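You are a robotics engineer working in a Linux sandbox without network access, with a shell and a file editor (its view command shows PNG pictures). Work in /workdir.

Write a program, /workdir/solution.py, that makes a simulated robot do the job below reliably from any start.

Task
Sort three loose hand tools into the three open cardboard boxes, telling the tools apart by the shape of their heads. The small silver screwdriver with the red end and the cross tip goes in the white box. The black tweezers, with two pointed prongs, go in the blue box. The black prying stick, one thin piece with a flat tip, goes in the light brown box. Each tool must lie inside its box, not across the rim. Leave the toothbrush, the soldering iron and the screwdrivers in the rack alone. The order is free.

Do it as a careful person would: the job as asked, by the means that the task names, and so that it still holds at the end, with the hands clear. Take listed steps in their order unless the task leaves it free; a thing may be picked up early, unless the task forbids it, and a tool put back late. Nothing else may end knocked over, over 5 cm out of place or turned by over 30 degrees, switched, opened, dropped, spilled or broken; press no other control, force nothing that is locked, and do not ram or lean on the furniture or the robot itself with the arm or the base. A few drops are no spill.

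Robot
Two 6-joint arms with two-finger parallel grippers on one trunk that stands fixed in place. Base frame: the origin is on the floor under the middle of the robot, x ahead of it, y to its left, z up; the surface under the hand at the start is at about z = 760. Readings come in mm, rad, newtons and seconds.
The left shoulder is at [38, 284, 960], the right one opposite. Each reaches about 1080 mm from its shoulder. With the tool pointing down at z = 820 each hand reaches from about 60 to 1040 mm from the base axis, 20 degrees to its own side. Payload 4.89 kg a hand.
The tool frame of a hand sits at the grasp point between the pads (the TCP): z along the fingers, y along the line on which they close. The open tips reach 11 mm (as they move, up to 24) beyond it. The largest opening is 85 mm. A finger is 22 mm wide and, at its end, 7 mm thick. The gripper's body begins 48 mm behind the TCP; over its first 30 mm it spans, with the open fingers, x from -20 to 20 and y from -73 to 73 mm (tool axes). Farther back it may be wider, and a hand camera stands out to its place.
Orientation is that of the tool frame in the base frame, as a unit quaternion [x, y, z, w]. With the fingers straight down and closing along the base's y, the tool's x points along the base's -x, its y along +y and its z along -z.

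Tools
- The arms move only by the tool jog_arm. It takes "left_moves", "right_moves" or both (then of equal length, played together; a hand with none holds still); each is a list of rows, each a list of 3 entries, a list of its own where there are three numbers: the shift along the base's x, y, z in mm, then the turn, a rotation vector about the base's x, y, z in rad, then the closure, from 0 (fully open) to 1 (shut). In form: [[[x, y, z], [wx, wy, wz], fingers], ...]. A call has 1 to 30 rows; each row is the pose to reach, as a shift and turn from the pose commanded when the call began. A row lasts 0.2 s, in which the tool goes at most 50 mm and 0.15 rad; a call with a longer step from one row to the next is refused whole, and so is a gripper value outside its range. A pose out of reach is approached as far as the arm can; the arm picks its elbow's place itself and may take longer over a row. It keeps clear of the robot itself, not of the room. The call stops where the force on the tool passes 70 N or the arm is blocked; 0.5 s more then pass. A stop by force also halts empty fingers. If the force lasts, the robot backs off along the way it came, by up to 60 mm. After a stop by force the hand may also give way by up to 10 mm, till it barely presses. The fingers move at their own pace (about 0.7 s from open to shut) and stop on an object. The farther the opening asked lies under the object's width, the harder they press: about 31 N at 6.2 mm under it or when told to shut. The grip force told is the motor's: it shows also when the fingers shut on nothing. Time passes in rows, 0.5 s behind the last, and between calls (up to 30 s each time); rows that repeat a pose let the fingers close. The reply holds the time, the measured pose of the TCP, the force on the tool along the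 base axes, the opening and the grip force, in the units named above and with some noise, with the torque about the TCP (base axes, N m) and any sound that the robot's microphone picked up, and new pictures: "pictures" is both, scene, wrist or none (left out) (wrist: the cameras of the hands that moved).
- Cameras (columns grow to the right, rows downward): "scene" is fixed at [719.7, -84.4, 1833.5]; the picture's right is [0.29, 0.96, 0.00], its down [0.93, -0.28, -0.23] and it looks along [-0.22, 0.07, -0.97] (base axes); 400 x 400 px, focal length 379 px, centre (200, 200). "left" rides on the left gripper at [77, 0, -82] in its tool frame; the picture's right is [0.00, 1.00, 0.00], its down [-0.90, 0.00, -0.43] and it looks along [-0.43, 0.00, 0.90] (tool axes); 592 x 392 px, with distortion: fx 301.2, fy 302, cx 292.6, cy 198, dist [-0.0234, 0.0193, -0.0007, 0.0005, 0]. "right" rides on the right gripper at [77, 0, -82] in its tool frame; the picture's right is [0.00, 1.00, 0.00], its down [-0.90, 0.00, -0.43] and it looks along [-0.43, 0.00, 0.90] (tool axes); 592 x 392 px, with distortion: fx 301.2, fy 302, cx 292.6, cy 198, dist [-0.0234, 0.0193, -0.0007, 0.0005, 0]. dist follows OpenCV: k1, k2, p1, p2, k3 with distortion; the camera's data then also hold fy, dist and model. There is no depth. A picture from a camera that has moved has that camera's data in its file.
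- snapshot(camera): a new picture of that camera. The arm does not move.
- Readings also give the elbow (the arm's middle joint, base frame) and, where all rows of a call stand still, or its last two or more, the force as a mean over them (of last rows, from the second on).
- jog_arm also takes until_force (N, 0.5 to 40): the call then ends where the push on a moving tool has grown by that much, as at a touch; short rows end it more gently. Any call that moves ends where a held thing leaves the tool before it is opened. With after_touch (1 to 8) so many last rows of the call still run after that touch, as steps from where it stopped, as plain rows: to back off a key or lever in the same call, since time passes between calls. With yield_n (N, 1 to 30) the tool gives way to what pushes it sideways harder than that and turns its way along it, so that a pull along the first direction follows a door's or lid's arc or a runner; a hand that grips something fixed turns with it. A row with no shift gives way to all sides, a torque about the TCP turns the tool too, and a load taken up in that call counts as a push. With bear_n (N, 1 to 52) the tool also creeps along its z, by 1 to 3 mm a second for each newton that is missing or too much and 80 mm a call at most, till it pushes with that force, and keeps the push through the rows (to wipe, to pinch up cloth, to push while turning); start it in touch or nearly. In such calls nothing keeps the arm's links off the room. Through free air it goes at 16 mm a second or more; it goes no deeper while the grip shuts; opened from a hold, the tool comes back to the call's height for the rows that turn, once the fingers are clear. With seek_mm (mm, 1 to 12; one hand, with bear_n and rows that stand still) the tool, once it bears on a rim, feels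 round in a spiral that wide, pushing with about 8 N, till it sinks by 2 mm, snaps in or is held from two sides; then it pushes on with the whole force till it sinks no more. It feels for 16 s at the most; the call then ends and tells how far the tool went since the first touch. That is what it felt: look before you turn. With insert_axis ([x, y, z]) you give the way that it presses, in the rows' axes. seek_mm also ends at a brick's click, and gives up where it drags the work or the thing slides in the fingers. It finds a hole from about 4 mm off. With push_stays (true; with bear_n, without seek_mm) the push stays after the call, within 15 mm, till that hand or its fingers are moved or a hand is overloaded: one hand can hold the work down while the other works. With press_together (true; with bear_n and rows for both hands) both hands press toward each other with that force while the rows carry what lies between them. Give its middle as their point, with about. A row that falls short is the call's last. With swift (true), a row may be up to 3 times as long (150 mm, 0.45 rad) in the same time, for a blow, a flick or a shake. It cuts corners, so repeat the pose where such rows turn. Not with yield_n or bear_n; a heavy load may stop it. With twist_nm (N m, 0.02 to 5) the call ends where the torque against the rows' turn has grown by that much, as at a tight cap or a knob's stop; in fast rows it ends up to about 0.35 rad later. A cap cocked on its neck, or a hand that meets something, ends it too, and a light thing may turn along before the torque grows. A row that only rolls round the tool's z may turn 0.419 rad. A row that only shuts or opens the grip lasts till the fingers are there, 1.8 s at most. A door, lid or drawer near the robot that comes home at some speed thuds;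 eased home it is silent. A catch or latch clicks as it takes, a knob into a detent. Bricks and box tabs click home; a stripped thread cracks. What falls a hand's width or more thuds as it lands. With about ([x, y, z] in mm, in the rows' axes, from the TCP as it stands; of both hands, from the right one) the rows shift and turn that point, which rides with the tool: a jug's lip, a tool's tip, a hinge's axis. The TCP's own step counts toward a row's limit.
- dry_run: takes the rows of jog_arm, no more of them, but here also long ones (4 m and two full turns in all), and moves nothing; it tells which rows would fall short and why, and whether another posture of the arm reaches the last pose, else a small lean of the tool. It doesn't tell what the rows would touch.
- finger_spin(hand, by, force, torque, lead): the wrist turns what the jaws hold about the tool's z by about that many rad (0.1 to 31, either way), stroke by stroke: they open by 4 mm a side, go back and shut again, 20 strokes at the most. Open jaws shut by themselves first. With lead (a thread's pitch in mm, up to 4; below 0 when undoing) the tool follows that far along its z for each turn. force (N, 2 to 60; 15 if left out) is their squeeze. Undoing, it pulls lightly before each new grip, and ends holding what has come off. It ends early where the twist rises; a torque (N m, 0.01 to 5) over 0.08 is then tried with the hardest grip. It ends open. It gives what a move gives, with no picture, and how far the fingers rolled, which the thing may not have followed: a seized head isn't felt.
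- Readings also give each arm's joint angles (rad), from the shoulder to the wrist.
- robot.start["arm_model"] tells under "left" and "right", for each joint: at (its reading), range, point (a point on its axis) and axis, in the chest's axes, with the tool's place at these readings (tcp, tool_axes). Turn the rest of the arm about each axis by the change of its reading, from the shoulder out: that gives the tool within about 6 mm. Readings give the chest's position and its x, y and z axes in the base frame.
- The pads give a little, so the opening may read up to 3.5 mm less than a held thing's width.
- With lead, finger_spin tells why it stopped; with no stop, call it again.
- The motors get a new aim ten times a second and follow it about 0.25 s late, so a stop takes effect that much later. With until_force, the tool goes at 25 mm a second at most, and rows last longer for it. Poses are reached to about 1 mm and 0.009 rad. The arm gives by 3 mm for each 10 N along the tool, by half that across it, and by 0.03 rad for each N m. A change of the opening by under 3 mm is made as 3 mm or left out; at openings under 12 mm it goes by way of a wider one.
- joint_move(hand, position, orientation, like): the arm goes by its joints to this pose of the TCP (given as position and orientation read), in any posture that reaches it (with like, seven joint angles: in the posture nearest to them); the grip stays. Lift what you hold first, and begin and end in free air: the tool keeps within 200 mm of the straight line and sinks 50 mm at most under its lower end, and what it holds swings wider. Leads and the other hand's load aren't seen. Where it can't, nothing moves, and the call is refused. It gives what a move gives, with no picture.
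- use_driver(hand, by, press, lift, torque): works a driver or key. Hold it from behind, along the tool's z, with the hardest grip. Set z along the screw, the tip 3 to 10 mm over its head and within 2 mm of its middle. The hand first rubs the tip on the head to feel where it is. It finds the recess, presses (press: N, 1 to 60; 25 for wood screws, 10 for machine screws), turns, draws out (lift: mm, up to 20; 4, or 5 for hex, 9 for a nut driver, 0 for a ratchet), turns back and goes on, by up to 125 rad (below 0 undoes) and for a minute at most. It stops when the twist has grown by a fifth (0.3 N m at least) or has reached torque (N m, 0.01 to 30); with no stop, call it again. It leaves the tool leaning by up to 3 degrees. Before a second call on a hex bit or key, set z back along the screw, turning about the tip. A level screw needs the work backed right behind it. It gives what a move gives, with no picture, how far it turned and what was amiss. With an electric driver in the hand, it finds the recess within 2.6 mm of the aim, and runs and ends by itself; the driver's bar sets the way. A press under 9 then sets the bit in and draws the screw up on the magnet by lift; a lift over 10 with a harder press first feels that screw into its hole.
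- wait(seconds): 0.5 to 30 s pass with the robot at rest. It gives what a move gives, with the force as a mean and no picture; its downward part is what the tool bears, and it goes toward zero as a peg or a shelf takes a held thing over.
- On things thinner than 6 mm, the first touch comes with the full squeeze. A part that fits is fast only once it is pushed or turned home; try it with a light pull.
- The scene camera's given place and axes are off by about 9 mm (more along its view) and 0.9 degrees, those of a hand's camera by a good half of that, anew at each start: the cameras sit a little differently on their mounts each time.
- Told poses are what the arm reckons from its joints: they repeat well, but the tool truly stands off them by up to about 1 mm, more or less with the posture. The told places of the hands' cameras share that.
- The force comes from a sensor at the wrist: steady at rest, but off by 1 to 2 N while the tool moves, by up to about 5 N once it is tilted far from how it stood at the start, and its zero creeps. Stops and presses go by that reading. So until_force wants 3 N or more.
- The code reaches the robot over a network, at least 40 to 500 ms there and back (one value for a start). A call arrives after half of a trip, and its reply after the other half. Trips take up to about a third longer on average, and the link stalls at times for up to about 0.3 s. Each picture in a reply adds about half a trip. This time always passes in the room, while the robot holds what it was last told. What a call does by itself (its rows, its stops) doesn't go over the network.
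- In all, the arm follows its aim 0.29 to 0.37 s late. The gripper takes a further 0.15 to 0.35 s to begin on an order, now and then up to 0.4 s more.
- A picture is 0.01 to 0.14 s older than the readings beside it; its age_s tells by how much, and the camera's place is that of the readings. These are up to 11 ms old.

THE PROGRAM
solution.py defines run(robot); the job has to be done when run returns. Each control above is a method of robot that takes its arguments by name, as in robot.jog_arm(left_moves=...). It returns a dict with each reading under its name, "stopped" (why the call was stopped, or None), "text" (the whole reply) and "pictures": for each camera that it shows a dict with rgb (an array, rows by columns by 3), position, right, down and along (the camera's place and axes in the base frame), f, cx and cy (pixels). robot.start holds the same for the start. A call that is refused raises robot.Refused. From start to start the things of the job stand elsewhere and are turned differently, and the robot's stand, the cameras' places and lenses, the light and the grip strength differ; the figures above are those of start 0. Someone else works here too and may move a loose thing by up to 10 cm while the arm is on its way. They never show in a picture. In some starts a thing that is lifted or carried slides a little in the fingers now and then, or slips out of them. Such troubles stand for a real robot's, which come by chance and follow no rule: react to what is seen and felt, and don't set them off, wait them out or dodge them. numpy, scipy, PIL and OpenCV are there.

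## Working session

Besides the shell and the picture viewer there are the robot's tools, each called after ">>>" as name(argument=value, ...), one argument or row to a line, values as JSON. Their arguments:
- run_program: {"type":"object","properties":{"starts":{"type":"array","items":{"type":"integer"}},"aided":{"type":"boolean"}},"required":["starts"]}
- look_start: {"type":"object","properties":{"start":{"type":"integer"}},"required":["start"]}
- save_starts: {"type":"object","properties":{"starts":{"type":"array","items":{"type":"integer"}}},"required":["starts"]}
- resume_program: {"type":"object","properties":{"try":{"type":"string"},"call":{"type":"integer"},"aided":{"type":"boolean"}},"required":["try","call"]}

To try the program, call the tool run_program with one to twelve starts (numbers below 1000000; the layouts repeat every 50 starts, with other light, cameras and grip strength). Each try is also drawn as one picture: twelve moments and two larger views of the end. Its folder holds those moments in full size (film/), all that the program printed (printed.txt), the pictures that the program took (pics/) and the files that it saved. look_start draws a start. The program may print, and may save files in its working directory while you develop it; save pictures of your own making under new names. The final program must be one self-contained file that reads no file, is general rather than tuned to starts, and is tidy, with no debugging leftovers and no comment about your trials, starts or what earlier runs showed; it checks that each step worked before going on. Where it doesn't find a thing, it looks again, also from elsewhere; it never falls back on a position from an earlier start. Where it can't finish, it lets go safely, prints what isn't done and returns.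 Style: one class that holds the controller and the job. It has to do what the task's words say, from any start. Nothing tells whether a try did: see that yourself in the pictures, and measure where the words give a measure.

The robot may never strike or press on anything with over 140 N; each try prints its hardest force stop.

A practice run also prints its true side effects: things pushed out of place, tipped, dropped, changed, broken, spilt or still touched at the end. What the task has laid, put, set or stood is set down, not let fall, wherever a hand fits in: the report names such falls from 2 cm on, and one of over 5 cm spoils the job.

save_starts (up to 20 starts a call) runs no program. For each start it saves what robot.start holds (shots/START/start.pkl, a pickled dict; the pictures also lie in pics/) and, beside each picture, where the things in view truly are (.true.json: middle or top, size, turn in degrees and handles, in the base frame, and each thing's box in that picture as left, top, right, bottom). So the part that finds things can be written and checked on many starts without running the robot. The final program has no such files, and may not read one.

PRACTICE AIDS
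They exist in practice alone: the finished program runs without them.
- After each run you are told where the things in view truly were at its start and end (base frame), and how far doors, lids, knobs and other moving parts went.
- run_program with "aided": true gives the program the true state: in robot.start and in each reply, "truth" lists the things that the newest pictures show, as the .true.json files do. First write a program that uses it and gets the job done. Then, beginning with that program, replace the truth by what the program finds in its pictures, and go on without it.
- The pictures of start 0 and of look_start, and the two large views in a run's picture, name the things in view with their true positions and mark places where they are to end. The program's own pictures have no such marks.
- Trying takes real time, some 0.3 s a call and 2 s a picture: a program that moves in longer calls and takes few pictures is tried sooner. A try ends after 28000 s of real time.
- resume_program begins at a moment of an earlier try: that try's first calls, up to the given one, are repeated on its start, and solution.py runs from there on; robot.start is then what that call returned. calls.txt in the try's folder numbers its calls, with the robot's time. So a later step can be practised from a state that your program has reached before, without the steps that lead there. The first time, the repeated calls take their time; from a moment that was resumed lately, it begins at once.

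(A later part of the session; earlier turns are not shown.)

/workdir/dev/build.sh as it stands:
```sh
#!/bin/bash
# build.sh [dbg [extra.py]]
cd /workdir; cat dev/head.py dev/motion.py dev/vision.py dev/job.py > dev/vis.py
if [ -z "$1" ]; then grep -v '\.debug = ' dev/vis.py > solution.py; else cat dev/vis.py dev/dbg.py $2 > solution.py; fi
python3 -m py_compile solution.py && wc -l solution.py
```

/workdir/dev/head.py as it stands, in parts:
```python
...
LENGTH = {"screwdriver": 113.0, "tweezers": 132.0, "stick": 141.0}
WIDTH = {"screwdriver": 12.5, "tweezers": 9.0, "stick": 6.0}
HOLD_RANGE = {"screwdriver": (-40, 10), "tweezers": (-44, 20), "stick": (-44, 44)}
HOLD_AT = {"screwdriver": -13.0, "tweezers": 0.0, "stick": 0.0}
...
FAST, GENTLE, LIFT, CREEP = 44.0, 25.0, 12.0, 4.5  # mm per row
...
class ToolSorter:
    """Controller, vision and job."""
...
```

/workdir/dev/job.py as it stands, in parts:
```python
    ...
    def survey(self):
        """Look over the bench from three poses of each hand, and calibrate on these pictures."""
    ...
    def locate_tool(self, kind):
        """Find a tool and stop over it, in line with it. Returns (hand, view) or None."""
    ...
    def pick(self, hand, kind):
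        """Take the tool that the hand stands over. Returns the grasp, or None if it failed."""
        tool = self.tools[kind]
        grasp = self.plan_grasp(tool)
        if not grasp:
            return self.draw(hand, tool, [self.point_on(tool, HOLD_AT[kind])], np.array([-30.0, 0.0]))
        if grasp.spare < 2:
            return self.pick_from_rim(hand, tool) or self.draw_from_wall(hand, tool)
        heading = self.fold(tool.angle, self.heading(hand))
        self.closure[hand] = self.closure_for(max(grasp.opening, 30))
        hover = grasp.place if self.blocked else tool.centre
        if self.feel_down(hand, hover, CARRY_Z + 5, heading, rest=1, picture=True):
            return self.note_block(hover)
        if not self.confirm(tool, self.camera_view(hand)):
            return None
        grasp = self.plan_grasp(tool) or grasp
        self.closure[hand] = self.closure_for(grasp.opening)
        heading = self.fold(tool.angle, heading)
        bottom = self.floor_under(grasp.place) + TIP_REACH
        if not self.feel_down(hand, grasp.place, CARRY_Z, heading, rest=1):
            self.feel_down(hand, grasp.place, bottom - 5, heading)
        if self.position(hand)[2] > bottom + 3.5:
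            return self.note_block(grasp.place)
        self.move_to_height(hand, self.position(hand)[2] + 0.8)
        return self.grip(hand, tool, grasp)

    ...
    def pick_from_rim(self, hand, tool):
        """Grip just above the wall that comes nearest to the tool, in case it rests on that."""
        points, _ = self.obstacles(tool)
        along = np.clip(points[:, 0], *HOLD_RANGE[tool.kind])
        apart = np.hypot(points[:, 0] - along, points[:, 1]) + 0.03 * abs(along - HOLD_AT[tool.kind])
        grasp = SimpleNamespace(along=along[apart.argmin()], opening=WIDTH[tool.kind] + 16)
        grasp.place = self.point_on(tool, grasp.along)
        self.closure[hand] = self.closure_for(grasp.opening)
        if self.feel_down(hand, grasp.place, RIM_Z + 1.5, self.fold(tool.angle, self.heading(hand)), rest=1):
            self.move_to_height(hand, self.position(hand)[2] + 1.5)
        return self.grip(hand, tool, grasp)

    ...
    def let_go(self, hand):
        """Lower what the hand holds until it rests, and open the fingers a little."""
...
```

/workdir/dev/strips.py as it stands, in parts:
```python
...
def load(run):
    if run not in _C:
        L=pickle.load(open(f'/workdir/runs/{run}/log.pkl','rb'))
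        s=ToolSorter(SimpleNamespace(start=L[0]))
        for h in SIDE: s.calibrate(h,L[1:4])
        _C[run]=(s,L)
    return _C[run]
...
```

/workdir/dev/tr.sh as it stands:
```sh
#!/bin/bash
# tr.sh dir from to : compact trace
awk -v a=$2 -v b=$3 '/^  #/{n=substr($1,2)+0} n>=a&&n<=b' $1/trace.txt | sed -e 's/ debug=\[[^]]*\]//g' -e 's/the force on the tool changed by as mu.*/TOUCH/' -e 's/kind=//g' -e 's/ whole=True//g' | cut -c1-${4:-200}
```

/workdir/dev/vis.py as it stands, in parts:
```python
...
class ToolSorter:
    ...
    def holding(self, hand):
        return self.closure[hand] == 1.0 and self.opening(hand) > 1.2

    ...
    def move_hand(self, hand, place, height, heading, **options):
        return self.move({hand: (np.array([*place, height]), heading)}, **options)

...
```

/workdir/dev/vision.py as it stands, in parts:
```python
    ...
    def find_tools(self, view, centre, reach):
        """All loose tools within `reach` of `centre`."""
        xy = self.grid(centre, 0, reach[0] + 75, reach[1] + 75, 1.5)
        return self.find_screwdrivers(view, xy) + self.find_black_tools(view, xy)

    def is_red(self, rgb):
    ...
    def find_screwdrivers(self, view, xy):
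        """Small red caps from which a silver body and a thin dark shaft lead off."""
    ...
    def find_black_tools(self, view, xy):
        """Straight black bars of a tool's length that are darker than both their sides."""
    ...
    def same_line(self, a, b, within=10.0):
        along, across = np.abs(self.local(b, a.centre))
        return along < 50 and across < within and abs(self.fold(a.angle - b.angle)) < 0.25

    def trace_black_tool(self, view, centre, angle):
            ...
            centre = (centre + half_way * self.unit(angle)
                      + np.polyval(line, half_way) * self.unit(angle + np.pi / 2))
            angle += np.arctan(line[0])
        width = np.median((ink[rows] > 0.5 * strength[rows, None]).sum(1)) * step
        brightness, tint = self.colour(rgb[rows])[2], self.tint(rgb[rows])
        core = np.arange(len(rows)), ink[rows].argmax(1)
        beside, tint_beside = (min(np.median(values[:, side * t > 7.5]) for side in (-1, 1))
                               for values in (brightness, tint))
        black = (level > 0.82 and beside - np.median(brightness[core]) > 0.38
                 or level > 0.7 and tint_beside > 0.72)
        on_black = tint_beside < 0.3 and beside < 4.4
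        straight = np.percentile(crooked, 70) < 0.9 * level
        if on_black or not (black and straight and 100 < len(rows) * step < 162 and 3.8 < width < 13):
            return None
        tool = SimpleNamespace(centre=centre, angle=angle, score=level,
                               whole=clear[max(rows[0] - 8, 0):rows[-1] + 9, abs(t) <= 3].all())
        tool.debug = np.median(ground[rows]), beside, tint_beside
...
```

View /tmp/s.png

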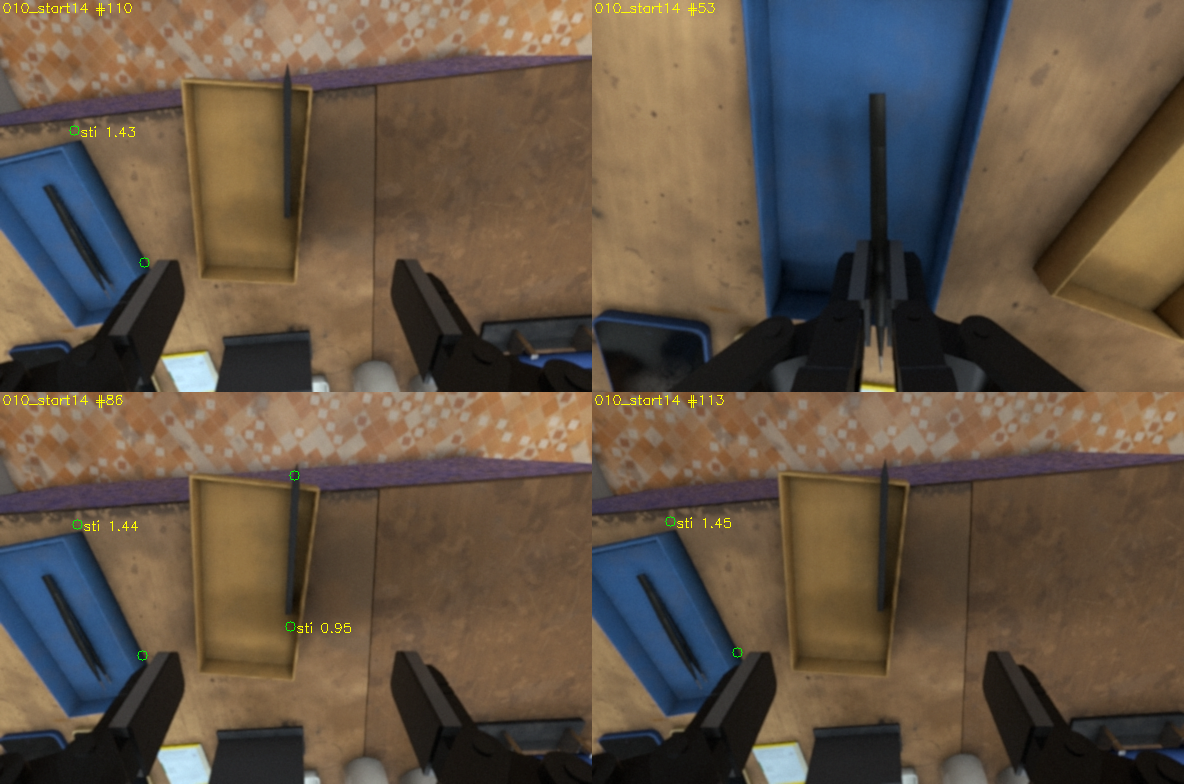

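```bash
cd /workdir && python3 dev/why.py 010_start14:s:85,86,98,110,111,112,113,115; dev/tr.sh runs/010_start14 116 124 150
```

```text
010_start14 85 -> stick level 1.39 len 135.5 width 6.5 crooked 0.13 dark 0.80 forks [-0.98 -0.74] tapers [1.02 1.12] tint 0.02
010_start14 86 -> None level 0.93 len 150.5 width 6.5 crooked 0.66 dark 0.38
010_start14 98 -> stick level 0.97 len 141.0 width 6.0 crooked 0.19 dark 0.45 forks [-0.97 -0.74] tapers [1.11 1.27] tint 0.01
010_start14 110 -> None level 0.94 len 142.0 width 6.0 crooked 0.17 dark 0.36
010_start14 111 -> None level 0.00 len 0.0
010_start14 112 -> stick level 1.13 len 131.5 width 6.5 crooked 0.29 dark 0.53 forks [-0.93 -0.64] tapers [1.02 1.7 ] tint 0.01
010_start14 113 -> None level 0.95 len 133.0 width 6.5 crooked 0.24 dark 0.34
010_start14 115 -> stick level 0.93 len 135.5 width 6.0 crooked 0.25 dark 0.41 forks [-0.93 -0.53] tapers [0.99 1.66] tint 0.01
  #116 pick_from_rim left 307.3 [503.8, 191.9, 812.6] w 21.6  
  #117 pick_from_rim left 308.4 [502.9, 192.0, 810.3] w 21.6  
  #118 set_fingers left 310.3 [503.0, 192.1, 810.3] w 6.0  
  #119 grip left 311.8 [502.8, 193.1, 846.2] w 6.0  
  pick_from_rim [left] -> <along=44.0 opening=22.0 place=[503.2,192.3] heading=-0.10 offset=44.0 height=846.3>
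  pick [left,stick] -> <along=44.0 opening=22.0 place=[503.2,192.3] heading=-0.10 offset=44.0 height=846.3>
  #120 carry left 313.5 [553.6, 153.0, 846.1] w 6.0 pic 
       truth nylon spudger [592.0, 146.0, 811.0] -9.0 166 [792.0, 831.0]
  see_box [brown] -> <centre=[578.5,149.4] angle=-0.17 seen=1.00 score=0.93>
  held_offset [-0.17,stick] -> 41.0
  #121 carry left 314.8 [538.4, 156.1, 847.0] w 6.0 pic 
       truth nylon spudger [577.0, 149.0, 812.0] -10.0 166 [793.0, 831.0]
  #122 deliver left 318.5 [538.8, 155.6, 792.6] w 0.0 pic (left hand): TOUCH
       truth nylon spudger [578.0, 146.0, 766.0] -8.0 180 [764.0, 769.0]
  #123 rise left 320.7 [538.5, 156.5, 935.3] w 0.0  
  #124 inspect left 322.6 [578.6, 149.4, 934.4] w 84.8 pic 
       truth nylon spudger [578.0, 146.0, 766.0] -8.0 180 [764.0, 769.0]
  find_tools [[578.6,149.4],[110,110]] -> [<centre=[583.0,145.1] angle=3.00 score=1.77 forked=False stick>,<centre=[616.8,-31.9] angle=0.10 score=1.71
  see_box [blue] -> <centre=[616.4,-28.8] angle=0.11 seen=0.75 score=0.70>
  see_box [brown] -> <centre=[581.4,148.0] angle=-0.16 seen=1.00 score=0.92>
  sort [stick] -> True
```

```bash
cd /workdir && python3 - <<'E'
p='dev/vision.py'; s=open(p).read()
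s=s.replace("beside - np.median(brightness[core]) > 0.38","beside - np.median(brightness[core]) > 0.25")
open(p,'w').write(s)
p='dev/head.py'; s=open(p).read()
s=s.replace('"stick": (-44, 44)}','"stick": (-50, 50)}')
open(p,'w').write(s)
p='dev/job.py'; s=open(p).read()
s=s.replace('''        along = np.clip(points[:, 0], *HOLD_RANGE[tool.kind])
        apart = np.hypot(points[:, 0] - along, points[:, 1]) + 0.03 * abs(along - HOLD_AT[tool.kind])
''','''        along = np.clip(points[:, 0], *HOLD_RANGE[tool.kind])
        past_end = np.maximum(abs(points[:, 0]) - LENGTH[tool.kind] / 2, 0)
        apart = np.hypot(past_end, points[:, 1]) + 0.04 * abs(points[:, 0] - HOLD_AT[tool.kind])
''')
open(p,'w').write(s)
E
dev/build.sh dbg && python3 dev/ds.py '010*' && python3 dev/t6.py | grep -v '^ *\[\[\?[ 0-9-]\|^   [0-9]'
```

```text
1035 solution.py
[(('false', 'false'), 5), (('far', 'miss'), 25), (('far', 'ok'), 218), (('far', 'wrong'), 6), (('look', 'miss'), 7), (('look', 'off'), 8), (('look', 'ok'), 290), (('look', 'wrong'), 10), (('near', 'miss'), 3), (('near', 'ok'), 97), (('near', 'wrong'), 3)]
far [0.9  0.99 1.11 1.38]
look [0.65 0.94 1.13 1.69]
near [0.92 1.01 1.09 1.53]
false 7_start0 116 stick 1080 [617.  52.] 1.48 [122.0, -0.64, 0.91, 0.17, 5.59, 4.8, 0.73]
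false 7_start0 121 tweezers 1080 [ 970. -639.] 0.74 [129.5, -0.85, 0.66, 0.07, 3.85, 3.05, 0.46]
false 8_start3 2 tweezers 1000 [ 855. -132.] 0.63 [108.5, -0.79, 0.35, 0.02, 4.95, 4.85, 0.05]
false 0_start14 20 tweezers 935 [ 617. -347.] 0.44 [108.0, -0.65, 0.26, 0.25, 5.27, 4.81, 0.51]
false 0_start14 114 tweezers 1079 [480. 168.] 0.84 [103.0, -0.18, 0.62, 0.04, 5.28, 4.86, 0.39]
```

```bash
cd /workdir && python3 - <<'E'
p='dev/vision.py'; s=open(p).read()
s=s.replace('''        return self.find_screwdrivers(view, xy) + self.find_black_tools(view, xy)
''','''        silver = self.find_screwdrivers(view, xy)
        return silver + [tool for tool in self.find_black_tools(view, xy)
                         if not any(self.same_line(tool, other) for other in silver)]
''')
open(p,'w').write(s)
E
dev/build.sh dbg
```

```text
1037 solution.py
```

>>> run_program(
  starts=[21,22,24,26,27,28,29],
  aided=true,
)

```text
start 21: the program ran to its end; ended at 163 s after 60 calls; force stops 0; side effects: none; picture: runs/011_start21/film.png
truly, at the start (base frame, mm): cross screwdriver middle [624.0, -342.0, 766.0], turned 90.0 degrees; display box middle [554.0, -210.0, 772.0], turned 86.0 degrees; tweezers middle [600.0, 360.0, 763.0], turned -119.0 degrees; back glass box middle [640.0, -50.0, 772.0], turned -180.0 degrees; nylon spudger middle [711.0, 313.0, 762.0], turned -126.0 degrees; glass guard box middle [653.0, 117.0, 772.0], turned -122.0 degrees; three-wing screwdriver middle [797.0, 172.0, 822.0], turned 90.0 degrees; flat screwdriver middle [797.0, 148.0, 822.0], turned 90.0 degrees; star screwdriver middle [797.0, 124.0, 822.0], turned 90.0 degrees; bottle cap middle [860.0, 265.0, 872.0], turned 30.0 degrees; screwdriver rack middle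 [795.0, 135.0, 794.0], turned 90.0 degrees; tweezers leg middle [597.0, 365.0, 763.0], turned to -0.0 degrees (shut 0.0, open 5.0); alcohol refill bottle middle [860.0, 265.0, 817.0], turned 30.0 degrees; bottle cap middle [890.0, 345.0, 892.0], turned 30.0 degrees; solder reel middle [810.0, -370.0, 774.0], turned 110.0 degrees; bit case lid middle [831.0, -265.0, 780.0], turned to -0.0 degrees (shut 0.0, open 110.0)
truly, at the end (base frame, mm): cross screwdriver middle [554.0, -215.0, 770.0], turned 173.0 degrees; display box middle [554.0, -210.0, 772.0], turned 86.0 degrees; tweezers middle [643.0, -52.0, 767.0], turned 179.0 degrees; back glass box middle [640.0, -50.0, 772.0], turned -180.0 degrees; nylon spudger middle [658.0, 122.0, 766.0], turned -122.0 degrees; glass guard box middle [653.0, 117.0, 772.0], turned -122.0 degrees; soldering iron middle [805.0, 433.0, 798.0], turned 90.0 degrees; bottle cap middle [890.0, 345.0, 892.0], turned 30.0 degrees; bottle cap middle [860.0, 265.0, 872.0], turned 30.0 degrees; solder reel middle [810.0, -370.0, 774.0], turned 110.0 degrees; iron rest middle [805.0, 460.0, 781.0], turned 90.0 degrees; three-wing screwdriver middle [797.0, 172.0, 822.0], turned 90.0 degrees; flat screwdriver middle [797.0, 148.0, 822.0], turned 90.0 degrees; bit case lid middle [831.0, -265.0, 780.0], turned to -0.0 degrees (shut 0.0, open 110.0); distilled water bottle middle [890.0, 345.0, 827.0], turned 30.0 degrees; alcohol refill bottle middle [860.0, 265.0, 817.0], turned 30.0 degrees
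truly, parts that move: tweezers leg turns from 0 (shut) to 5 (open) degrees: -0 at the start, -0 to 5.2 on the way, -0 at the end; bit case lid turns from 0 (shut) to 110 (open) degrees: -0 at the start, -0 to -0 on the way, -0 at the end
s True 1; s True 1; s True 2; s True 1; s True 1; s True 2; Done: the screwdriver in the white box
Done: the tweezers in the blue box
Done: the stick in the brown box

start 22: the program ran to its end; ended at 223 s after 81 calls; force stops 0; side effects: none; picture: runs/011_start22/film.png
truly, at the start (base frame, mm): cross screwdriver middle [674.0, -342.0, 766.0], turned 90.0 degrees; display box middle [639.0, -220.0, 772.0], turned -174.0 degrees; tweezers middle [763.0, 246.0, 763.0], turned -141.0 degrees; back glass box middle [628.0, -57.0, 772.0], turned -12.0 degrees; nylon spudger middle [680.0, 463.0, 762.0], turned -175.0 degrees; glass guard box middle [690.0, 100.0, 772.0], turned -180.0 degrees; tweezers leg middle [762.0, 251.0, 763.0], turned to -0.0 degrees (shut 0.0, open 5.0); solder reel middle [860.0, -370.0, 774.0], turned 110.0 degrees; bit case lid middle [882.0, -265.0, 780.0], turned to -0.0 degrees (shut 0.0, open 110.0); bit case middle [880.0, -265.0, 769.0], turned 90.0 degrees; three-wing screwdriver middle [847.0, 172.0, 822.0], turned 90.0 degrees; flat screwdriver middle [847.0, 148.0, 822.0], turned 90.0 degrees; star screwdriver middle [847.0, 124.0, 822.0], turned 90.0 degrees; customer phone middle [885.0, -145.0, 764.0], turned 92.0 degrees; screwdriver rack middle [845.0, 135.0, 794.0], turned 90.0 degrees; bottle cap middle [910.0, 265.0, 872.0], turned 30.0 degrees
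truly, at the end (base frame, mm): cross screwdriver middle [632.0, -221.0, 770.0], turned 94.0 degrees; display box middle [639.0, -220.0, 772.0], turned -174.0 degrees; tweezers middle [628.0, -60.0, 767.0], turned 168.0 degrees; back glass box middle [628.0, -57.0, 772.0], turned -12.0 degrees; nylon spudger middle [691.0, 100.0, 767.0], turned -179.0 degrees; glass guard box middle [690.0, 100.0, 772.0], turned -180.0 degrees; soldering iron middle [855.0, 433.0, 798.0], turned 90.0 degrees; bottle cap middle [940.0, 345.0, 892.0], turned 30.0 degrees; bottle cap middle [910.0, 265.0, 872.0], turned 30.0 degrees; solder reel middle [860.0, -370.0, 774.0], turned 110.0 degrees; iron rest middle [855.0, 460.0, 781.0], turned 90.0 degrees; three-wing screwdriver middle [847.0, 172.0, 822.0], turned 90.0 degrees
truly, parts that move: tweezers leg turns from 0 (shut) to 5 (open) degrees: -0 at the start, -0 to 5.1 on the way, -0 at the end; bit case lid turns from 0 (shut) to 110 (open) degrees: -0 at the start, -0 to -0 on the way, -0 at the end; soldering dial turns from 0 (shut) to 180 (open) degrees: 0 at the start, 0 to 0 on the way, 0 at the end
s True 1; s True 1; slip grip 115.3 [678.7, 462.4, 826.4]
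slip carry 137.5 [669.2, 461.4, 826.5]
slip grip 161.0 [676.4, 471.7, 826.5]
s True 4; s True 1; s True 1; s True 4; Done: the screwdriver in the white box
Done: the tweezers in the blue box
Done: the stick in the brown box

start 24: the program ran to its end; ended at 167 s after 61 calls; force stops 0; side effects: none; picture: runs/011_start24/film.png
truly, at the start (base frame, mm): cross screwdriver middle [574.0, -342.0, 766.0], turned 90.0 degrees; display box middle [638.0, -218.0, 772.0], turned 87.0 degrees; tweezers middle [539.0, 196.0, 763.0], turned -22.0 degrees; back glass box middle [554.0, -35.0, 772.0], turned 178.0 degrees; nylon spudger middle [684.0, 332.0, 762.0], turned 36.0 degrees; glass guard box middle [590.0, 100.0, 772.0], turned -180.0 degrees; tweezers leg middle [535.0, 193.0, 763.0], turned to -0.0 degrees (shut 0.0, open 5.0); flat screwdriver middle [747.0, 148.0, 822.0], turned 90.0 degrees; three-wing screwdriver middle [747.0, 172.0, 822.0], turned 90.0 degrees; star screwdriver middle [747.0, 124.0, 822.0], turned 90.0 degrees; bit case lid middle [781.0, -265.0, 780.0], turned to -0.0 degrees (shut 0.0, open 110.0); screwdriver rack middle [745.0, 135.0, 794.0], turned 90.0 degrees; solder reel middle [760.0, -370.0, 774.0], turned 110.0 degrees; bit case middle [780.0, -265.0, 769.0], turned 90.0 degrees; bottle cap middle [810.0, 265.0, 872.0], turned 30.0 degrees; jar lid middle [875.0, -240.0, 832.0], turned 100.0 degrees
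truly, at the end (base frame, mm): cross screwdriver middle [639.0, -223.0, 770.0], turned 175.0 degrees; display box middle [638.0, -218.0, 772.0], turned 87.0 degrees; tweezers middle [555.0, -33.0, 767.0], turned -3.0 degrees; back glass box middle [554.0, -35.0, 772.0], turned 178.0 degrees; nylon spudger middle [592.0, 100.0, 766.0], turned 0.0 degrees; glass guard box middle [590.0, 100.0, 772.0], turned 180.0 degrees; bottle cap middle [840.0, 345.0, 892.0], turned 30.0 degrees; soldering iron middle [755.0, 433.0, 798.0], turned 90.0 degrees; bottle cap middle [810.0, 265.0, 872.0], turned 30.0 degrees; solder reel middle [760.0, -370.0, 774.0], turned 110.0 degrees; iron rest middle [755.0, 460.0, 781.0], turned 90.0 degrees; three-wing screwdriver middle [747.0, 172.0, 822.0], turned 90.0 degrees; distilled water bottle middle [840.0, 345.0, 827.0], turned 30.0 degrees; alcohol refill bottle middle [810.0, 265.0, 817.0], turned 30.0 degrees; flat screwdriver middle [747.0, 148.0, 822.0], turned 90.0 degrees; bit case lid middle [781.0, -265.0, 780.0], turned to -0.0 degrees (shut 0.0, open 110.0)
truly, parts that move: tweezers leg turns from 0 (shut) to 5 (open) degrees: -0 at the start, -0 to 5.2 on the way, -0 at the end; bit case lid turns from 0 (shut) to 110 (open) degrees: -0 at the start, -0 to -0 on the way, -0 at the end
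s True 1; s True 2; s True 1; s True 1; s True 2; s True 1; Done: the screwdriver in the white box
Done: the tweezers in the blue box
Done: the stick in the brown box

start 26: the program ran to its end; ended at 170 s after 60 calls; force stops 0; side effects: none; picture: runs/011_start26/film.png
truly, at the start (base frame, mm): cross screwdriver middle [574.0, -292.0, 766.0], turned 90.0 degrees; display box middle [527.0, -140.0, 772.0], turned -166.0 degrees; tweezers middle [552.0, 297.0, 763.0], turned 98.0 degrees; back glass box middle [590.0, 0.0, 772.0], turned -180.0 degrees; nylon spudger middle [632.0, 641.0, 762.0], turned 111.0 degrees; glass guard box middle [590.0, 150.0, 772.0], turned -180.0 degrees; bottle cap middle [840.0, 395.0, 892.0], turned 30.0 degrees; bottle cap middle [810.0, 315.0, 872.0], turned 30.0 degrees; soldering iron middle [755.0, 483.0, 798.0], turned 90.0 degrees; distilled water bottle middle [840.0, 395.0, 827.0], turned 30.0 degrees; three-wing screwdriver middle [747.0, 222.0, 822.0], turned 90.0 degrees; alcohol refill bottle middle [810.0, 315.0, 817.0], turned 30.0 degrees; flat screwdriver middle [747.0, 198.0, 822.0], turned 90.0 degrees; iron rest middle [755.0, 510.0, 781.0], turned 90.0 degrees; tweezers leg middle [557.0, 295.0, 763.0], turned to -0.0 degrees (shut 0.0, open 5.0); star screwdriver middle [747.0, 174.0, 822.0], turned 90.0 degrees
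truly, at the end (base frame, mm): cross screwdriver middle [520.0, -139.0, 770.0], turned 101.0 degrees; display box middle [527.0, -140.0, 772.0], turned -166.0 degrees; tweezers middle [589.0, 0.0, 767.0], turned -179.0 degrees; back glass box middle [590.0, 0.0, 772.0], turned 180.0 degrees; nylon spudger middle [595.0, 150.0, 766.0], turned 179.0 degrees; glass guard box middle [590.0, 150.0, 772.0], turned 180.0 degrees; bottle cap middle [840.0, 395.0, 892.0], turned 30.0 degrees; three-wing screwdriver middle [747.0, 222.0, 822.0], turned 90.0 degrees; soldering iron middle [755.0, 483.0, 798.0], turned 90.0 degrees; flat screwdriver middle [747.0, 198.0, 822.0], turned 90.0 degrees; solder reel middle [760.0, -320.0, 774.0], turned 110.0 degrees; alcohol refill bottle middle [810.0, 315.0, 817.0], turned 30.0 degrees; star screwdriver middle [747.0, 174.0, 822.0], turned 90.0 degrees; iron rest middle [755.0, 510.0, 781.0], turned 90.0 degrees; distilled water bottle middle [840.0, 395.0, 827.0], turned 30.0 degrees; screwdriver rack middle [745.0, 185.0, 794.0], turned 90.0 degrees
truly, parts that move: tweezers leg turns from 0 (shut) to 5 (open) degrees: -0 at the start, -0 to 5.1 on the way, -0 at the end; bit case lid turns from 0 (shut) to 110 (open) degrees: -0 at the start, -0 to -0 on the way, -0 at the end; soldering dial turns from 0 (shut) to 180 (open) degrees: 0 at the start, 0 to 0 on the way, 0 at the end; soldering station button slides from 0 (shut) to 2 (open) mm: -0 at the start, -0 to -0 on the way, -0 at the end
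s True 1; s True 2; s True 1; s True 1; s True 2; s True 1; Done: the screwdriver in the white box
Done: the tweezers in the blue box
Done: the stick in the brown box

start 27: the program ran to its end; ended at 139 s after 51 calls; force stops 0; side effects: none; picture: runs/011_start27/film.png
truly, at the start (base frame, mm): cross screwdriver middle [574.0, -292.0, 766.0], turned 90.0 degrees; display box middle [590.0, -150.0, 772.0], turned -180.0 degrees; tweezers middle [593.0, 415.0, 763.0], turned -20.0 degrees; back glass box middle [590.0, 0.0, 772.0], turned -180.0 degrees; nylon spudger middle [664.0, 323.0, 762.0], turned 170.0 degrees; glass guard box middle [582.0, 164.0, 772.0], turned -79.0 degrees; bottle cap middle [810.0, 315.0, 872.0], turned 30.0 degrees; bottle cap middle [840.0, 395.0, 892.0], turned 30.0 degrees; three-wing screwdriver middle [747.0, 222.0, 822.0], turned 90.0 degrees; flat screwdriver middle [747.0, 198.0, 822.0], turned 90.0 degrees; star screwdriver middle [747.0, 174.0, 822.0], turned 90.0 degrees; alcohol refill bottle middle [810.0, 315.0, 817.0], turned 30.0 degrees; bit case lid middle [781.0, -215.0, 780.0], turned to -0.0 degrees (shut 0.0, open 110.0); solder reel middle [760.0, -320.0, 774.0], turned 110.0 degrees; distilled water bottle middle [840.0, 395.0, 827.0], turned 30.0 degrees; bit case middle [780.0, -215.0, 769.0], turned 90.0 degrees
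truly, at the end (base frame, mm): cross screwdriver middle [584.0, -148.0, 770.0], turned 87.0 degrees; display box middle [590.0, -150.0, 772.0], turned 180.0 degrees; tweezers middle [595.0, 3.0, 767.0], turned -2.0 degrees; back glass box middle [590.0, 0.0, 772.0], turned 180.0 degrees; nylon spudger middle [587.0, 158.0, 766.0], turned 102.0 degrees; glass guard box middle [582.0, 164.0, 772.0], turned -79.0 degrees; bottle cap middle [810.0, 315.0, 872.0], turned 30.0 degrees; bottle cap middle [840.0, 395.0, 892.0], turned 30.0 degrees; three-wing screwdriver middle [747.0, 222.0, 822.0], turned 90.0 degrees; soldering iron middle [755.0, 483.0, 798.0], turned 90.0 degrees; flat screwdriver middle [747.0, 198.0, 822.0], turned 90.0 degrees; solder reel middle [760.0, -320.0, 774.0], turned 110.0 degrees; alcohol refill bottle middle [810.0, 315.0, 817.0], turned 30.0 degrees; star screwdriver middle [747.0, 174.0, 822.0], turned 90.0 degrees; distilled water bottle middle [840.0, 395.0, 827.0], turned 30.0 degrees; iron rest middle [755.0, 510.0, 781.0], turned 90.0 degrees
truly, parts that move: bit case lid turns from 0 (shut) to 110 (open) degrees: -0 at the start, -0 to -0 on the way, -0 at the end; tweezers leg turns from 0 (shut) to 5 (open) degrees: -0 at the start, -0 to 5.2 on the way, -0 at the end
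s True 1; s True 1; s True 1; s True 1; s True 1; s True 1; Done: the screwdriver in the white box
Done: the tweezers in the blue box
Done: the stick in the brown box

start 28: the program ran to its end; ended at 137 s after 51 calls; force stops 0; side effects: none; picture: runs/011_start28/film.png
truly, at the start (base frame, mm): cross screwdriver middle [574.0, -392.0, 766.0], turned 90.0 degrees; display box middle [576.0, -257.0, 772.0], turned -166.0 degrees; tweezers middle [629.0, 227.0, 763.0], turned -169.0 degrees; back glass box middle [590.0, -100.0, 772.0], turned -180.0 degrees; nylon spudger middle [482.0, 386.0, 762.0], turned -109.0 degrees; glass guard box middle [598.0, 33.0, 772.0], turned 16.0 degrees; bottle cap middle [810.0, 215.0, 872.0], turned 30.0 degrees; bottle cap middle [840.0, 295.0, 892.0], turned 30.0 degrees; three-wing screwdriver middle [747.0, 122.0, 822.0], turned 90.0 degrees; flat screwdriver middle [747.0, 98.0, 822.0], turned 90.0 degrees; star screwdriver middle [747.0, 74.0, 822.0], turned 90.0 degrees; tweezers leg middle [631.0, 232.0, 763.0], turned to -0.0 degrees (shut 0.0, open 5.0); alcohol refill bottle middle [810.0, 215.0, 817.0], turned 30.0 degrees; distilled water bottle middle [840.0, 295.0, 827.0], turned 30.0 degrees; soldering iron middle [755.0, 383.0, 798.0], turned 90.0 degrees; solder reel middle [760.0, -420.0, 774.0], turned 110.0 degrees
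truly, at the end (base frame, mm): cross screwdriver middle [571.0, -259.0, 770.0], turned 103.0 degrees; display box middle [576.0, -257.0, 772.0], turned -166.0 degrees; tweezers middle [593.0, -101.0, 767.0], turned -179.0 degrees; back glass box middle [590.0, -100.0, 772.0], turned -180.0 degrees; nylon spudger middle [602.0, 33.0, 766.0], turned -164.0 degrees; glass guard box middle [598.0, 33.0, 772.0], turned 16.0 degrees; soldering iron middle [755.0, 383.0, 798.0], turned 90.0 degrees; bottle cap middle [840.0, 295.0, 892.0], turned 30.0 degrees; solder reel middle [760.0, -420.0, 774.0], turned 110.0 degrees; iron rest middle [755.0, 410.0, 781.0], turned 90.0 degrees; bottle cap middle [810.0, 215.0, 872.0], turned 30.0 degrees; bit case lid middle [782.0, -315.0, 780.0], turned to -0.0 degrees (shut 0.0, open 110.0); soldering dial middle [847.0, 501.0, 844.0], turned to 0.0 degrees (shut 0.0, open 180.0); bit case middle [780.0, -315.0, 769.0], turned 90.0 degrees; distilled water bottle middle [840.0, 295.0, 827.0], turned 30.0 degrees; three-wing screwdriver middle [747.0, 122.0, 822.0], turned 90.0 degrees
truly, parts that move: tweezers leg turns from 0 (shut) to 5 (open) degrees: -0 at the start, -0 to 5.1 on the way, -0 at the end; bit case lid turns from 0 (shut) to 110 (open) degrees: -0 at the start, -0 to -0 on the way, -0 at the end; soldering dial turns from 0 (shut) to 180 (open) degrees: 0 at the start, 0 to 0 on the way, 0 at the end
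s True 1; s True 1; s True 1; s True 1; s True 1; s True 1; Done: the screwdriver in the white box
Done: the tweezers in the blue box
Done: the stick in the brown box

start 29: the program ran to its end; ended at 162 s after 54 calls; force stops 0; side effects: none; picture: runs/011_start29/film.png
truly, at the start (base frame, mm): cross screwdriver middle [624.0, -392.0, 766.0], turned 90.0 degrees; display box middle [640.0, -250.0, 772.0], turned -180.0 degrees; tweezers middle [727.0, 176.0, 763.0], turned -1.0 degrees; back glass box middle [640.0, -100.0, 772.0], turned -180.0 degrees; nylon spudger middle [684.0, 538.0, 762.0], turned -176.0 degrees; glass guard box middle [597.0, 65.0, 772.0], turned -27.0 degrees; solder reel middle [810.0, -420.0, 774.0], turned 110.0 degrees; bit case lid middle [831.0, -315.0, 780.0], turned to -0.0 degrees (shut 0.0, open 110.0); bottle cap middle [860.0, 215.0, 872.0], turned 30.0 degrees; bottle cap middle [890.0, 295.0, 892.0], turned 30.0 degrees; bit case middle [830.0, -315.0, 769.0], turned 90.0 degrees; three-wing screwdriver middle [797.0, 122.0, 822.0], turned 90.0 degrees; jar lid middle [925.0, -290.0, 832.0], turned 100.0 degrees; flat screwdriver middle [797.0, 98.0, 822.0], turned 90.0 degrees; tweezers leg middle [725.0, 172.0, 763.0], turned to -0.0 degrees (shut 0.0, open 5.0); star screwdriver middle [797.0, 74.0, 822.0], turned 90.0 degrees
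truly, at the end (base frame, mm): cross screwdriver middle [633.0, -250.0, 770.0], turned 89.0 degrees; display box middle [640.0, -250.0, 772.0], turned -180.0 degrees; tweezers middle [641.0, -99.0, 767.0], turned 0.0 degrees; back glass box middle [640.0, -100.0, 772.0], turned 180.0 degrees; nylon spudger middle [604.0, 59.0, 766.0], turned 154.0 degrees; glass guard box middle [597.0, 65.0, 772.0], turned -27.0 degrees; soldering iron middle [805.0, 383.0, 798.0], turned 90.0 degrees; bottle cap middle [890.0, 295.0, 892.0], turned 30.0 degrees; solder reel middle [810.0, -420.0, 774.0], turned 110.0 degrees; iron rest middle [805.0, 410.0, 781.0], turned 90.0 degrees; bottle cap middle [860.0, 215.0, 872.0], turned 30.0 degrees; bit case lid middle [831.0, -315.0, 780.0], turned to -0.0 degrees (shut 0.0, open 110.0); bit case middle [830.0, -315.0, 769.0], turned 90.0 degrees; soldering dial middle [897.0, 501.0, 844.0], turned to 0.0 degrees (shut 0.0, open 180.0); distilled water bottle middle [890.0, 295.0, 827.0], turned 30.0 degrees; tweezers leg middle [639.0, -104.0, 767.0], turned to -0.0 degrees (shut 0.0, open 5.0)
truly, parts that move: bit case lid turns from 0 (shut) to 110 (open) degrees: -0 at the start, -0 to -0 on the way, -0 at the end; tweezers leg turns from 0 (shut) to 5 (open) degrees: -0 at the start, -0 to 5.1 on the way, -0 at the end; soldering dial turns from 0 (shut) to 180 (open) degrees: 0 at the start, 0 to 0 on the way, 0 at the end
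s True 1; s True 1; s True 1; s True 1; s True 1; s True 1; Done: the screwdriver in the white box
Done: the tweezers in the blue box
Done: the stick in the brown box
```

```bash
cd /workdir && dev/tr.sh runs/011_start22 34 72 150 | grep -v "rise\|find_tools\|plan_grasp\|confirm\|pick \[" ; python3 - <<'E'
import pickle
L=pickle.load(open('/workdir/runs/011_start22/log.pkl','rb'))
for k,l in enumerate(L):
    if l['tag'] in('grip','set_fingers') and k<72: print(k,l['tag'],l['left_gripper_force'],l['left_gripper_width'],l['left_force'],l['right_gripper_force'])
E
```

```text
  #34 inspect left 98.5 [676.3, 462.3, 935.4] w 85.3 pic 
       truth nylon spudger [680.0, 463.0, 762.0] -175.0 0 [760.0, 765.0]
  #35 pick left 104.8 [679.0, 462.2, 831.5] w 30.0 pic 
       truth nylon spudger [680.0, 463.0, 762.0] -175.0 0 [760.0, 765.0]
  #36 pick left 106.7 [678.3, 462.3, 827.5] w 22.1  
  #37 pick left 110.0 [678.8, 462.2, 784.5] w 21.6  (left hand): TOUCH
  #38 pick left 111.3 [679.0, 462.5, 785.8] w 22.1  
  #39 set_fingers left 113.4 [679.0, 462.5, 785.8] w 6.1  
  #40 grip left 115.3 [678.7, 462.4, 826.4] w 0.0  left hand): the held thing left the tool; the comman
  #42 inspect left 119.5 [678.6, 462.3, 934.2] w 85.3 pic 
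       truth nylon spudger [680.0, 462.0, 762.0] -175.0 0 [760.0, 765.0]
  #43 pick left 125.8 [678.5, 461.2, 832.3] w 30.0 pic 
       truth nylon spudger [680.0, 462.0, 762.0] -175.0 0 [760.0, 765.0]
  #44 pick left 127.8 [677.6, 460.8, 827.3] w 22.1  
  #45 pick left 131.2 [678.5, 461.3, 784.6] w 22.1  (left hand): TOUCH
  #46 pick left 132.5 [678.4, 461.4, 785.5] w 22.1  
  #47 set_fingers left 134.6 [678.3, 461.3, 785.6] w 6.1  
  #48 grip left 136.5 [678.1, 461.2, 826.8] w 4.8  
  #49 carry left 137.5 [669.2, 461.4, 826.5] w 0.0  left hand): the held thing left the tool; the comman
  #51 inspect left 141.8 [673.9, 461.4, 935.0] w 85.3 pic 
       truth nylon spudger [679.0, 472.0, 762.0] -175.0 180 [760.0, 765.0]
  #52 inspect left 143.8 [677.4, 471.1, 935.0] w 85.3 pic 
       truth nylon spudger [679.0, 472.0, 762.0] -175.0 180 [760.0, 765.0]
  #53 pick left 150.1 [677.3, 470.7, 832.6] w 30.4 pic 
       truth nylon spudger [679.0, 472.0, 762.0] -175.0 180 [760.0, 765.0]
  #54 pick left 152.1 [676.8, 470.7, 826.8] w 22.5  
  #55 pick left 155.4 [676.7, 472.0, 784.7] w 22.5  (left hand): TOUCH
  #56 pick left 156.7 [677.0, 471.9, 785.6] w 22.5  
  #57 set_fingers left 158.9 [676.8, 471.8, 785.8] w 6.1  
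  #58 grip left 161.0 [676.4, 471.7, 826.5] w 0.0  left hand): the held thing left the tool; the comman
  #60 inspect left 165.2 [677.7, 471.1, 934.1] w 85.3 pic 
       truth nylon spudger [675.0, 502.0, 763.0] -173.0 90 [760.0, 766.0]
  #61 inspect left 167.3 [673.8, 501.7, 935.4] w 85.3 pic 
       truth nylon spudger [675.0, 502.0, 763.0] -173.0 90 [760.0, 766.0]
  #62 pick left 173.5 [675.7, 501.4, 832.6] w 30.0 pic 
       truth nylon spudger [675.0, 502.0, 763.0] -173.0 90 [760.0, 766.0]
  #63 pick left 175.5 [674.7, 501.8, 827.1] w 22.1  
  #64 pick left 178.8 [675.4, 502.3, 784.7] w 22.1  (left hand): TOUCH
  #65 pick left 180.1 [675.4, 502.4, 785.8] w 22.1  
  #66 set_fingers left 182.5 [675.4, 502.3, 785.6] w 4.8  
  #67 grip left 184.4 [675.2, 502.3, 826.6] w 4.8  
  #68 carry left 185.9 [628.8, 502.2, 826.5] w 4.8  
  #69 carry left 190.5 [627.9, 99.4, 827.6] w 4.8  
  #70 carry left 192.2 [665.3, 100.8, 826.7] w 4.8 pic 
       truth nylon spudger [665.0, 101.0, 804.0] -179.0 91 [801.0, 807.0]
  see_box [brown] -> <centre=[690.3,100.3] angle=0.01 seen=0.94 score=0.91>
  held_offset [0.01,stick] -> -1.00
  #71 carry left 194.2 [691.3, 100.3, 827.4] w 4.8 pic 
       truth nylon spudger [691.0, 100.0, 805.0] -179.0 91 [802.0, 808.0]
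  #72 deliver left 197.5 [691.6, 100.1, 789.5] w 4.8 pic (left hand): TOUCH
       truth nylon spudger [691.0, 100.0, 767.0] -179.0 91 [764.0, 770.0]
  over_box [brown] -> True
10 set_fingers 0.1 85.3 [0.1, 0.0, -0.1] 25.7
11 grip 0.0 85.3 [0.1, 0.1, -0.2] 25.9
16 set_fingers 0.1 85.3 [0.1, 0.0, 0.1] 0.1
25 set_fingers 26.2 3.6 [0.3, 0.2, 0.1] 0.0
26 grip 25.4 3.6 [0.0, -0.3, -0.8] 0.0
31 set_fingers 0.0 19.9 [-0.1, -0.3, -0.4] 0.0
39 set_fingers 24.7 6.1 [0.3, -0.6, 0.3] 0.1
40 grip 20.9 0.0 [0.2, -0.7, -0.3] 0.0
47 set_fingers 25.2 6.1 [0.1, -0.2, 0.3] 0.1
48 grip 1.9 4.8 [0.6, -0.2, -0.4] 0.1
57 set_fingers 24.7 6.1 [1.1, -0.1, 2.0] 0.0
58 grip 21.0 0.0 [0.5, -0.2, -0.2] 0.1
66 set_fingers 23.5 4.8 [0.4, 0.5, -0.1] 0.0
67 grip 23.2 4.8 [0.4, -0.2, -0.6] 0.2
```

```bash
cd /workdir && cat > dev/t7.py <<'E'
"""clearance of the finger tips at each grip, and whether the tool stayed in the hand"""
import sys,glob,pickle,re,os,numpy as np
R=[]
for r in sorted(sum([glob.glob('/workdir/runs/'+a) for a in sys.argv[1:]],[])):
    if not os.path.exists(r+'/trace.txt'): continue
    C=[]
    for x in open(r+'/trace.txt'):
        m=re.match(r'  #(\d+) (\S+) (\S+) (\S+) \[(.*?)\] w (\S+)(.*)',x)
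        if m: C.append((int(m[1]),m[2],m[3],[float(v) for v in m[5].split(',')],float(m[6]),m[7]))
    for i,c in enumerate(C):
        if c[1]=='set_fingers' and 1.2<c[4]<15 and C[i-1][1]=='pick' and i+1<len(C):
            t=next((C[j] for j in(i-1,i-2) if 'force' in C[j][5]),None)
            if not t: continue
            j=i+1; lost=None
            while j<len(C) and C[j][1] in('grip','carry','pick'):
                if 'left the tool' in C[j][5] or C[j][4]<1.2: lost=C[j][1]; break
                j+=1
            R.append((os.path.basename(r),c[0],c[4],round(c[3][2]-t[3][2],1),t[3][2],lost,C[min(j,len(C))-1][4]))
for nm,lo,hi in(('tweezers',0,4.4),('stick edge',4.4,5.3),('stick',5.3,6.5),('flat tw',6.5,9),('driver',9,15)):
    a=[r for r in R if lo<=r[2]<hi]
    if not a: continue
    print(nm,len(a),'clearance',np.round(np.percentile([r[3] for r in a],[0,10,50,90,100]),1))
    for r in a:
        if r[5] or abs(r[6]-r[2])>0.9: print('    ',r)
E
python3 dev/t7.py '00[5-9]*' '01*'
```

```text
tweezers 42 clearance [0.4 0.7 1.  1.3 1.4]
     ('009_start8', 160, 3.6, 1.1, 783.8, 'carry', 3.6)
stick edge 8 clearance [0.7 0.8 1.  1.2 1.2]
     ('009_start8', 149, 4.8, 1.1, 787.9, 'carry', 4.8)
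stick 51 clearance [0.7 0.8 1.  1.2 1.4]
     ('005_start6', 40, 6.0, 0.7, 784.2, 'pick', 6.0)
     ('009_start5', 297, 6.4, 1.0, 784.2, 'grip', 6.4)
     ('010_start14', 80, 6.0, 0.9, 784.3, 'carry', 6.0)
     ('011_start22', 39, 6.1, 1.3, 784.5, 'grip', 6.1)
     ('011_start22', 47, 6.1, 1.0, 784.6, 'carry', 4.8)
     ('011_start22', 57, 6.1, 1.1, 784.7, 'grip', 6.1)
flat tw 26 clearance [0.4 0.8 1.  1.4 1.4]
driver 50 clearance [0.3 0.4 0.9 1.2 1.4]
```

```bash
cd /workdir && sed -i 's/self.position(hand)\[2\] + 0.8)$/self.position(hand)[2] + self.clearance)/' dev/job.py && grep -n clearance dev/job.py && cat > dev/extra.py <<'E'

def _main(robot):
    s=ToolSorter(robot); s.survey(); out={}
    for k in range(14):
        s.clearance=(0.8,-0.4)[k%2]
        f=s.locate_tool('stick')
        if not f: print('lost'); break
        hand=f[0]; t=s.tools['stick']
        if k==0: home=t.centre.copy(); 
        g=s.pick(hand,'stick'); w=[l[hand+'_gripper_width'] for l in _LOG if l['tag']=='set_fingers'][-1]
        r='grip'
        if g:
            r='carry'
            if s.move_hand(hand,home+[-30,40],g.height,g.heading+0.3,pace=GENTLE) and s.move_hand(hand,home,g.height,g.heading,pace=GENTLE,rest=2) and s.holding(hand): r='ok'
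            s.let_go(hand)
        out.setdefault(s.clearance,[]).append(f'{r}{w}')
    for c in out: print(c,*out[c])
E
dev/build.sh dbg dev/extra.py
```

```text
207:        self.move_to_height(hand, self.position(hand)[2] + self.clearance)
1054 solution.py
```

>>> run_program(
  starts=[22,6],
  aided=true,
)

```text
start 22: the program ran to its end; ended at 438 s after 168 calls; force stops 0; side effects: none; picture: runs/012_start22/film.png
truly, at the start (base frame, mm): cross screwdriver middle [674.0, -342.0, 766.0], turned 90.0 degrees; display box middle [639.0, -220.0, 772.0], turned -174.0 degrees; tweezers middle [763.0, 246.0, 763.0], turned -141.0 degrees; back glass box middle [628.0, -57.0, 772.0], turned -12.0 degrees; nylon spudger middle [680.0, 463.0, 762.0], turned -175.0 degrees; glass guard box middle [690.0, 100.0, 772.0], turned -180.0 degrees; tweezers leg middle [762.0, 251.0, 763.0], turned to -0.0 degrees (shut 0.0, open 5.0); solder reel middle [860.0, -370.0, 774.0], turned 110.0 degrees; bit case lid middle [882.0, -265.0, 780.0], turned to -0.0 degrees (shut 0.0, open 110.0); bit case middle [880.0, -265.0, 769.0], turned 90.0 degrees; three-wing screwdriver middle [847.0, 172.0, 822.0], turned 90.0 degrees; flat screwdriver middle [847.0, 148.0, 822.0], turned 90.0 degrees; star screwdriver middle [847.0, 124.0, 822.0], turned 90.0 degrees; customer phone middle [885.0, -145.0, 764.0], turned 92.0 degrees; screwdriver rack middle [845.0, 135.0, 794.0], turned 90.0 degrees; bottle cap middle [910.0, 265.0, 872.0], turned 30.0 degrees
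truly, at the end (base frame, mm): cross screwdriver middle [674.0, -342.0, 766.0], turned 90.0 degrees; display box middle [639.0, -220.0, 772.0], turned -174.0 degrees; tweezers middle [763.0, 246.0, 763.0], turned -141.0 degrees; back glass box middle [628.0, -57.0, 772.0], turned -12.0 degrees; nylon spudger middle [680.0, 463.0, 762.0], turned -159.0 degrees; glass guard box middle [690.0, 100.0, 772.0], turned -180.0 degrees; soldering iron middle [855.0, 433.0, 798.0], turned 90.0 degrees; iron rest middle [855.0, 460.0, 781.0], turned 90.0 degrees; tweezers leg middle [762.0, 251.0, 763.0], turned to -0.0 degrees (shut 0.0, open 5.0); soldering iron cord middle [854.0, 642.0, 764.0]; distilled water bottle middle [940.0, 345.0, 827.0], turned 30.0 degrees; soldering dial middle [947.0, 551.0, 844.0], turned to 0.0 degrees (shut 0.0, open 180.0); alcohol refill bottle middle [910.0, 265.0, 817.0], turned 30.0 degrees; bottle cap middle [940.0, 345.0, 892.0], turned 30.0 degrees; soldering station middle [965.0, 583.0, 797.0], turned 0.0 degrees; bottle cap middle [910.0, 265.0, 872.0], turned 30.0 degrees
truly, parts that move: tweezers leg turns from 0 (shut) to 5 (open) degrees: -0 at the start, -0 to -0 on the way, -0 at the end; bit case lid turns from 0 (shut) to 110 (open) degrees: -0 at the start, -0 to -0 on the way, -0 at the end; soldering dial turns from 0 (shut) to 180 (open) degrees: 0 at the start, 0 to 0 on the way, 0 at the end
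slip grip 98.5 [678.5, 462.1, 827.0]
slip _main 218.2 [649.5, 501.9, 826.9]
0.8 ok6.1 grip6.1 ok6.1 carry6.1 ok6.1 ok6.1 ok6.1
-0.4 ok6.1 ok6.1 ok6.1 ok6.1 ok6.1 ok6.1 ok6.1

start 6: the program ran to its end; ended at 437 s after 171 calls; force stops 0; side effects: none; picture: runs/012_start6/film.png
truly, at the start (base frame, mm): cross screwdriver middle [624.0, -392.0, 766.0], turned 90.0 degrees; display box middle [611.0, -235.0, 772.0], turned 2.0 degrees; tweezers middle [580.0, 229.0, 763.0], turned -25.0 degrees; back glass box middle [640.0, -100.0, 772.0], turned -180.0 degrees; nylon spudger middle [716.0, 544.0, 762.0], turned 86.0 degrees; glass guard box middle [593.0, 73.0, 772.0], turned -150.0 degrees; tweezers leg middle [576.0, 226.0, 763.0], turned to -0.0 degrees (shut 0.0, open 5.0); bit case lid middle [831.0, -315.0, 780.0], turned to -0.0 degrees (shut 0.0, open 110.0); customer phone middle [835.0, -195.0, 764.0], turned 92.0 degrees; bit case middle [830.0, -315.0, 769.0], turned 90.0 degrees; bottle cap middle [860.0, 215.0, 872.0], turned 30.0 degrees; three-wing screwdriver middle [797.0, 122.0, 822.0], turned 90.0 degrees; customer phone middle [832.0, -108.0, 764.0], turned 88.0 degrees; jar lid middle [925.0, -290.0, 832.0], turned 100.0 degrees; solder reel middle [810.0, -420.0, 774.0], turned 110.0 degrees; soldering iron middle [805.0, 383.0, 798.0], turned 90.0 degrees
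truly, at the end (base frame, mm): cross screwdriver middle [624.0, -392.0, 766.0], turned 90.0 degrees; display box middle [611.0, -235.0, 772.0], turned 2.0 degrees; tweezers middle [580.0, 229.0, 763.0], turned -25.0 degrees; back glass box middle [640.0, -100.0, 772.0], turned -180.0 degrees; nylon spudger middle [716.0, 544.0, 762.0], turned 88.0 degrees; glass guard box middle [593.0, 73.0, 772.0], turned -150.0 degrees; soldering iron cord middle [804.0, 592.0, 764.0]; iron rest middle [805.0, 410.0, 781.0], turned 90.0 degrees; soldering iron middle [805.0, 383.0, 798.0], turned 90.0 degrees; soldering dial middle [897.0, 501.0, 844.0], turned to 0.0 degrees (shut 0.0, open 180.0); soldering station cord middle [892.0, 640.0, 775.0]; soldering station middle [915.0, 533.0, 797.0], turned 0.0 degrees; soldering station plug middle [885.0, 680.0, 845.0], turned 0.0 degrees; distilled water bottle middle [890.0, 295.0, 827.0], turned 30.0 degrees; bottle cap middle [890.0, 295.0, 892.0], turned 30.0 degrees; tweezers leg middle [576.0, 226.0, 763.0], turned to -0.0 degrees (shut 0.0, open 5.0)
truly, parts that move: tweezers leg turns from 0 (shut) to 5 (open) degrees: -0 at the start, -0 to -0 on the way, -0 at the end; bit case lid turns from 0 (shut) to 110 (open) degrees: -0 at the start, -0 to -0 on the way, -0 at the end; soldering dial turns from 0 (shut) to 180 (open) degrees: 0 at the start, 0 to 0 on the way, 0 at the end
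0.8 ok6.0 ok6.0 ok6.0 ok6.0 ok6.0 ok6.0 ok6.0
-0.4 ok6.0 ok6.0 ok6.0 ok6.0 ok6.0 ok6.0 ok6.0
```

```bash
cd /workdir && sed -i 's/range(14)/range(30)/; s/(0.8,-0.4)\[k%2\]/(-0.4,0.8)[k%2]/' dev/extra.py && dev/build.sh dbg dev/extra.py
```

```text
1054 solution.py
```

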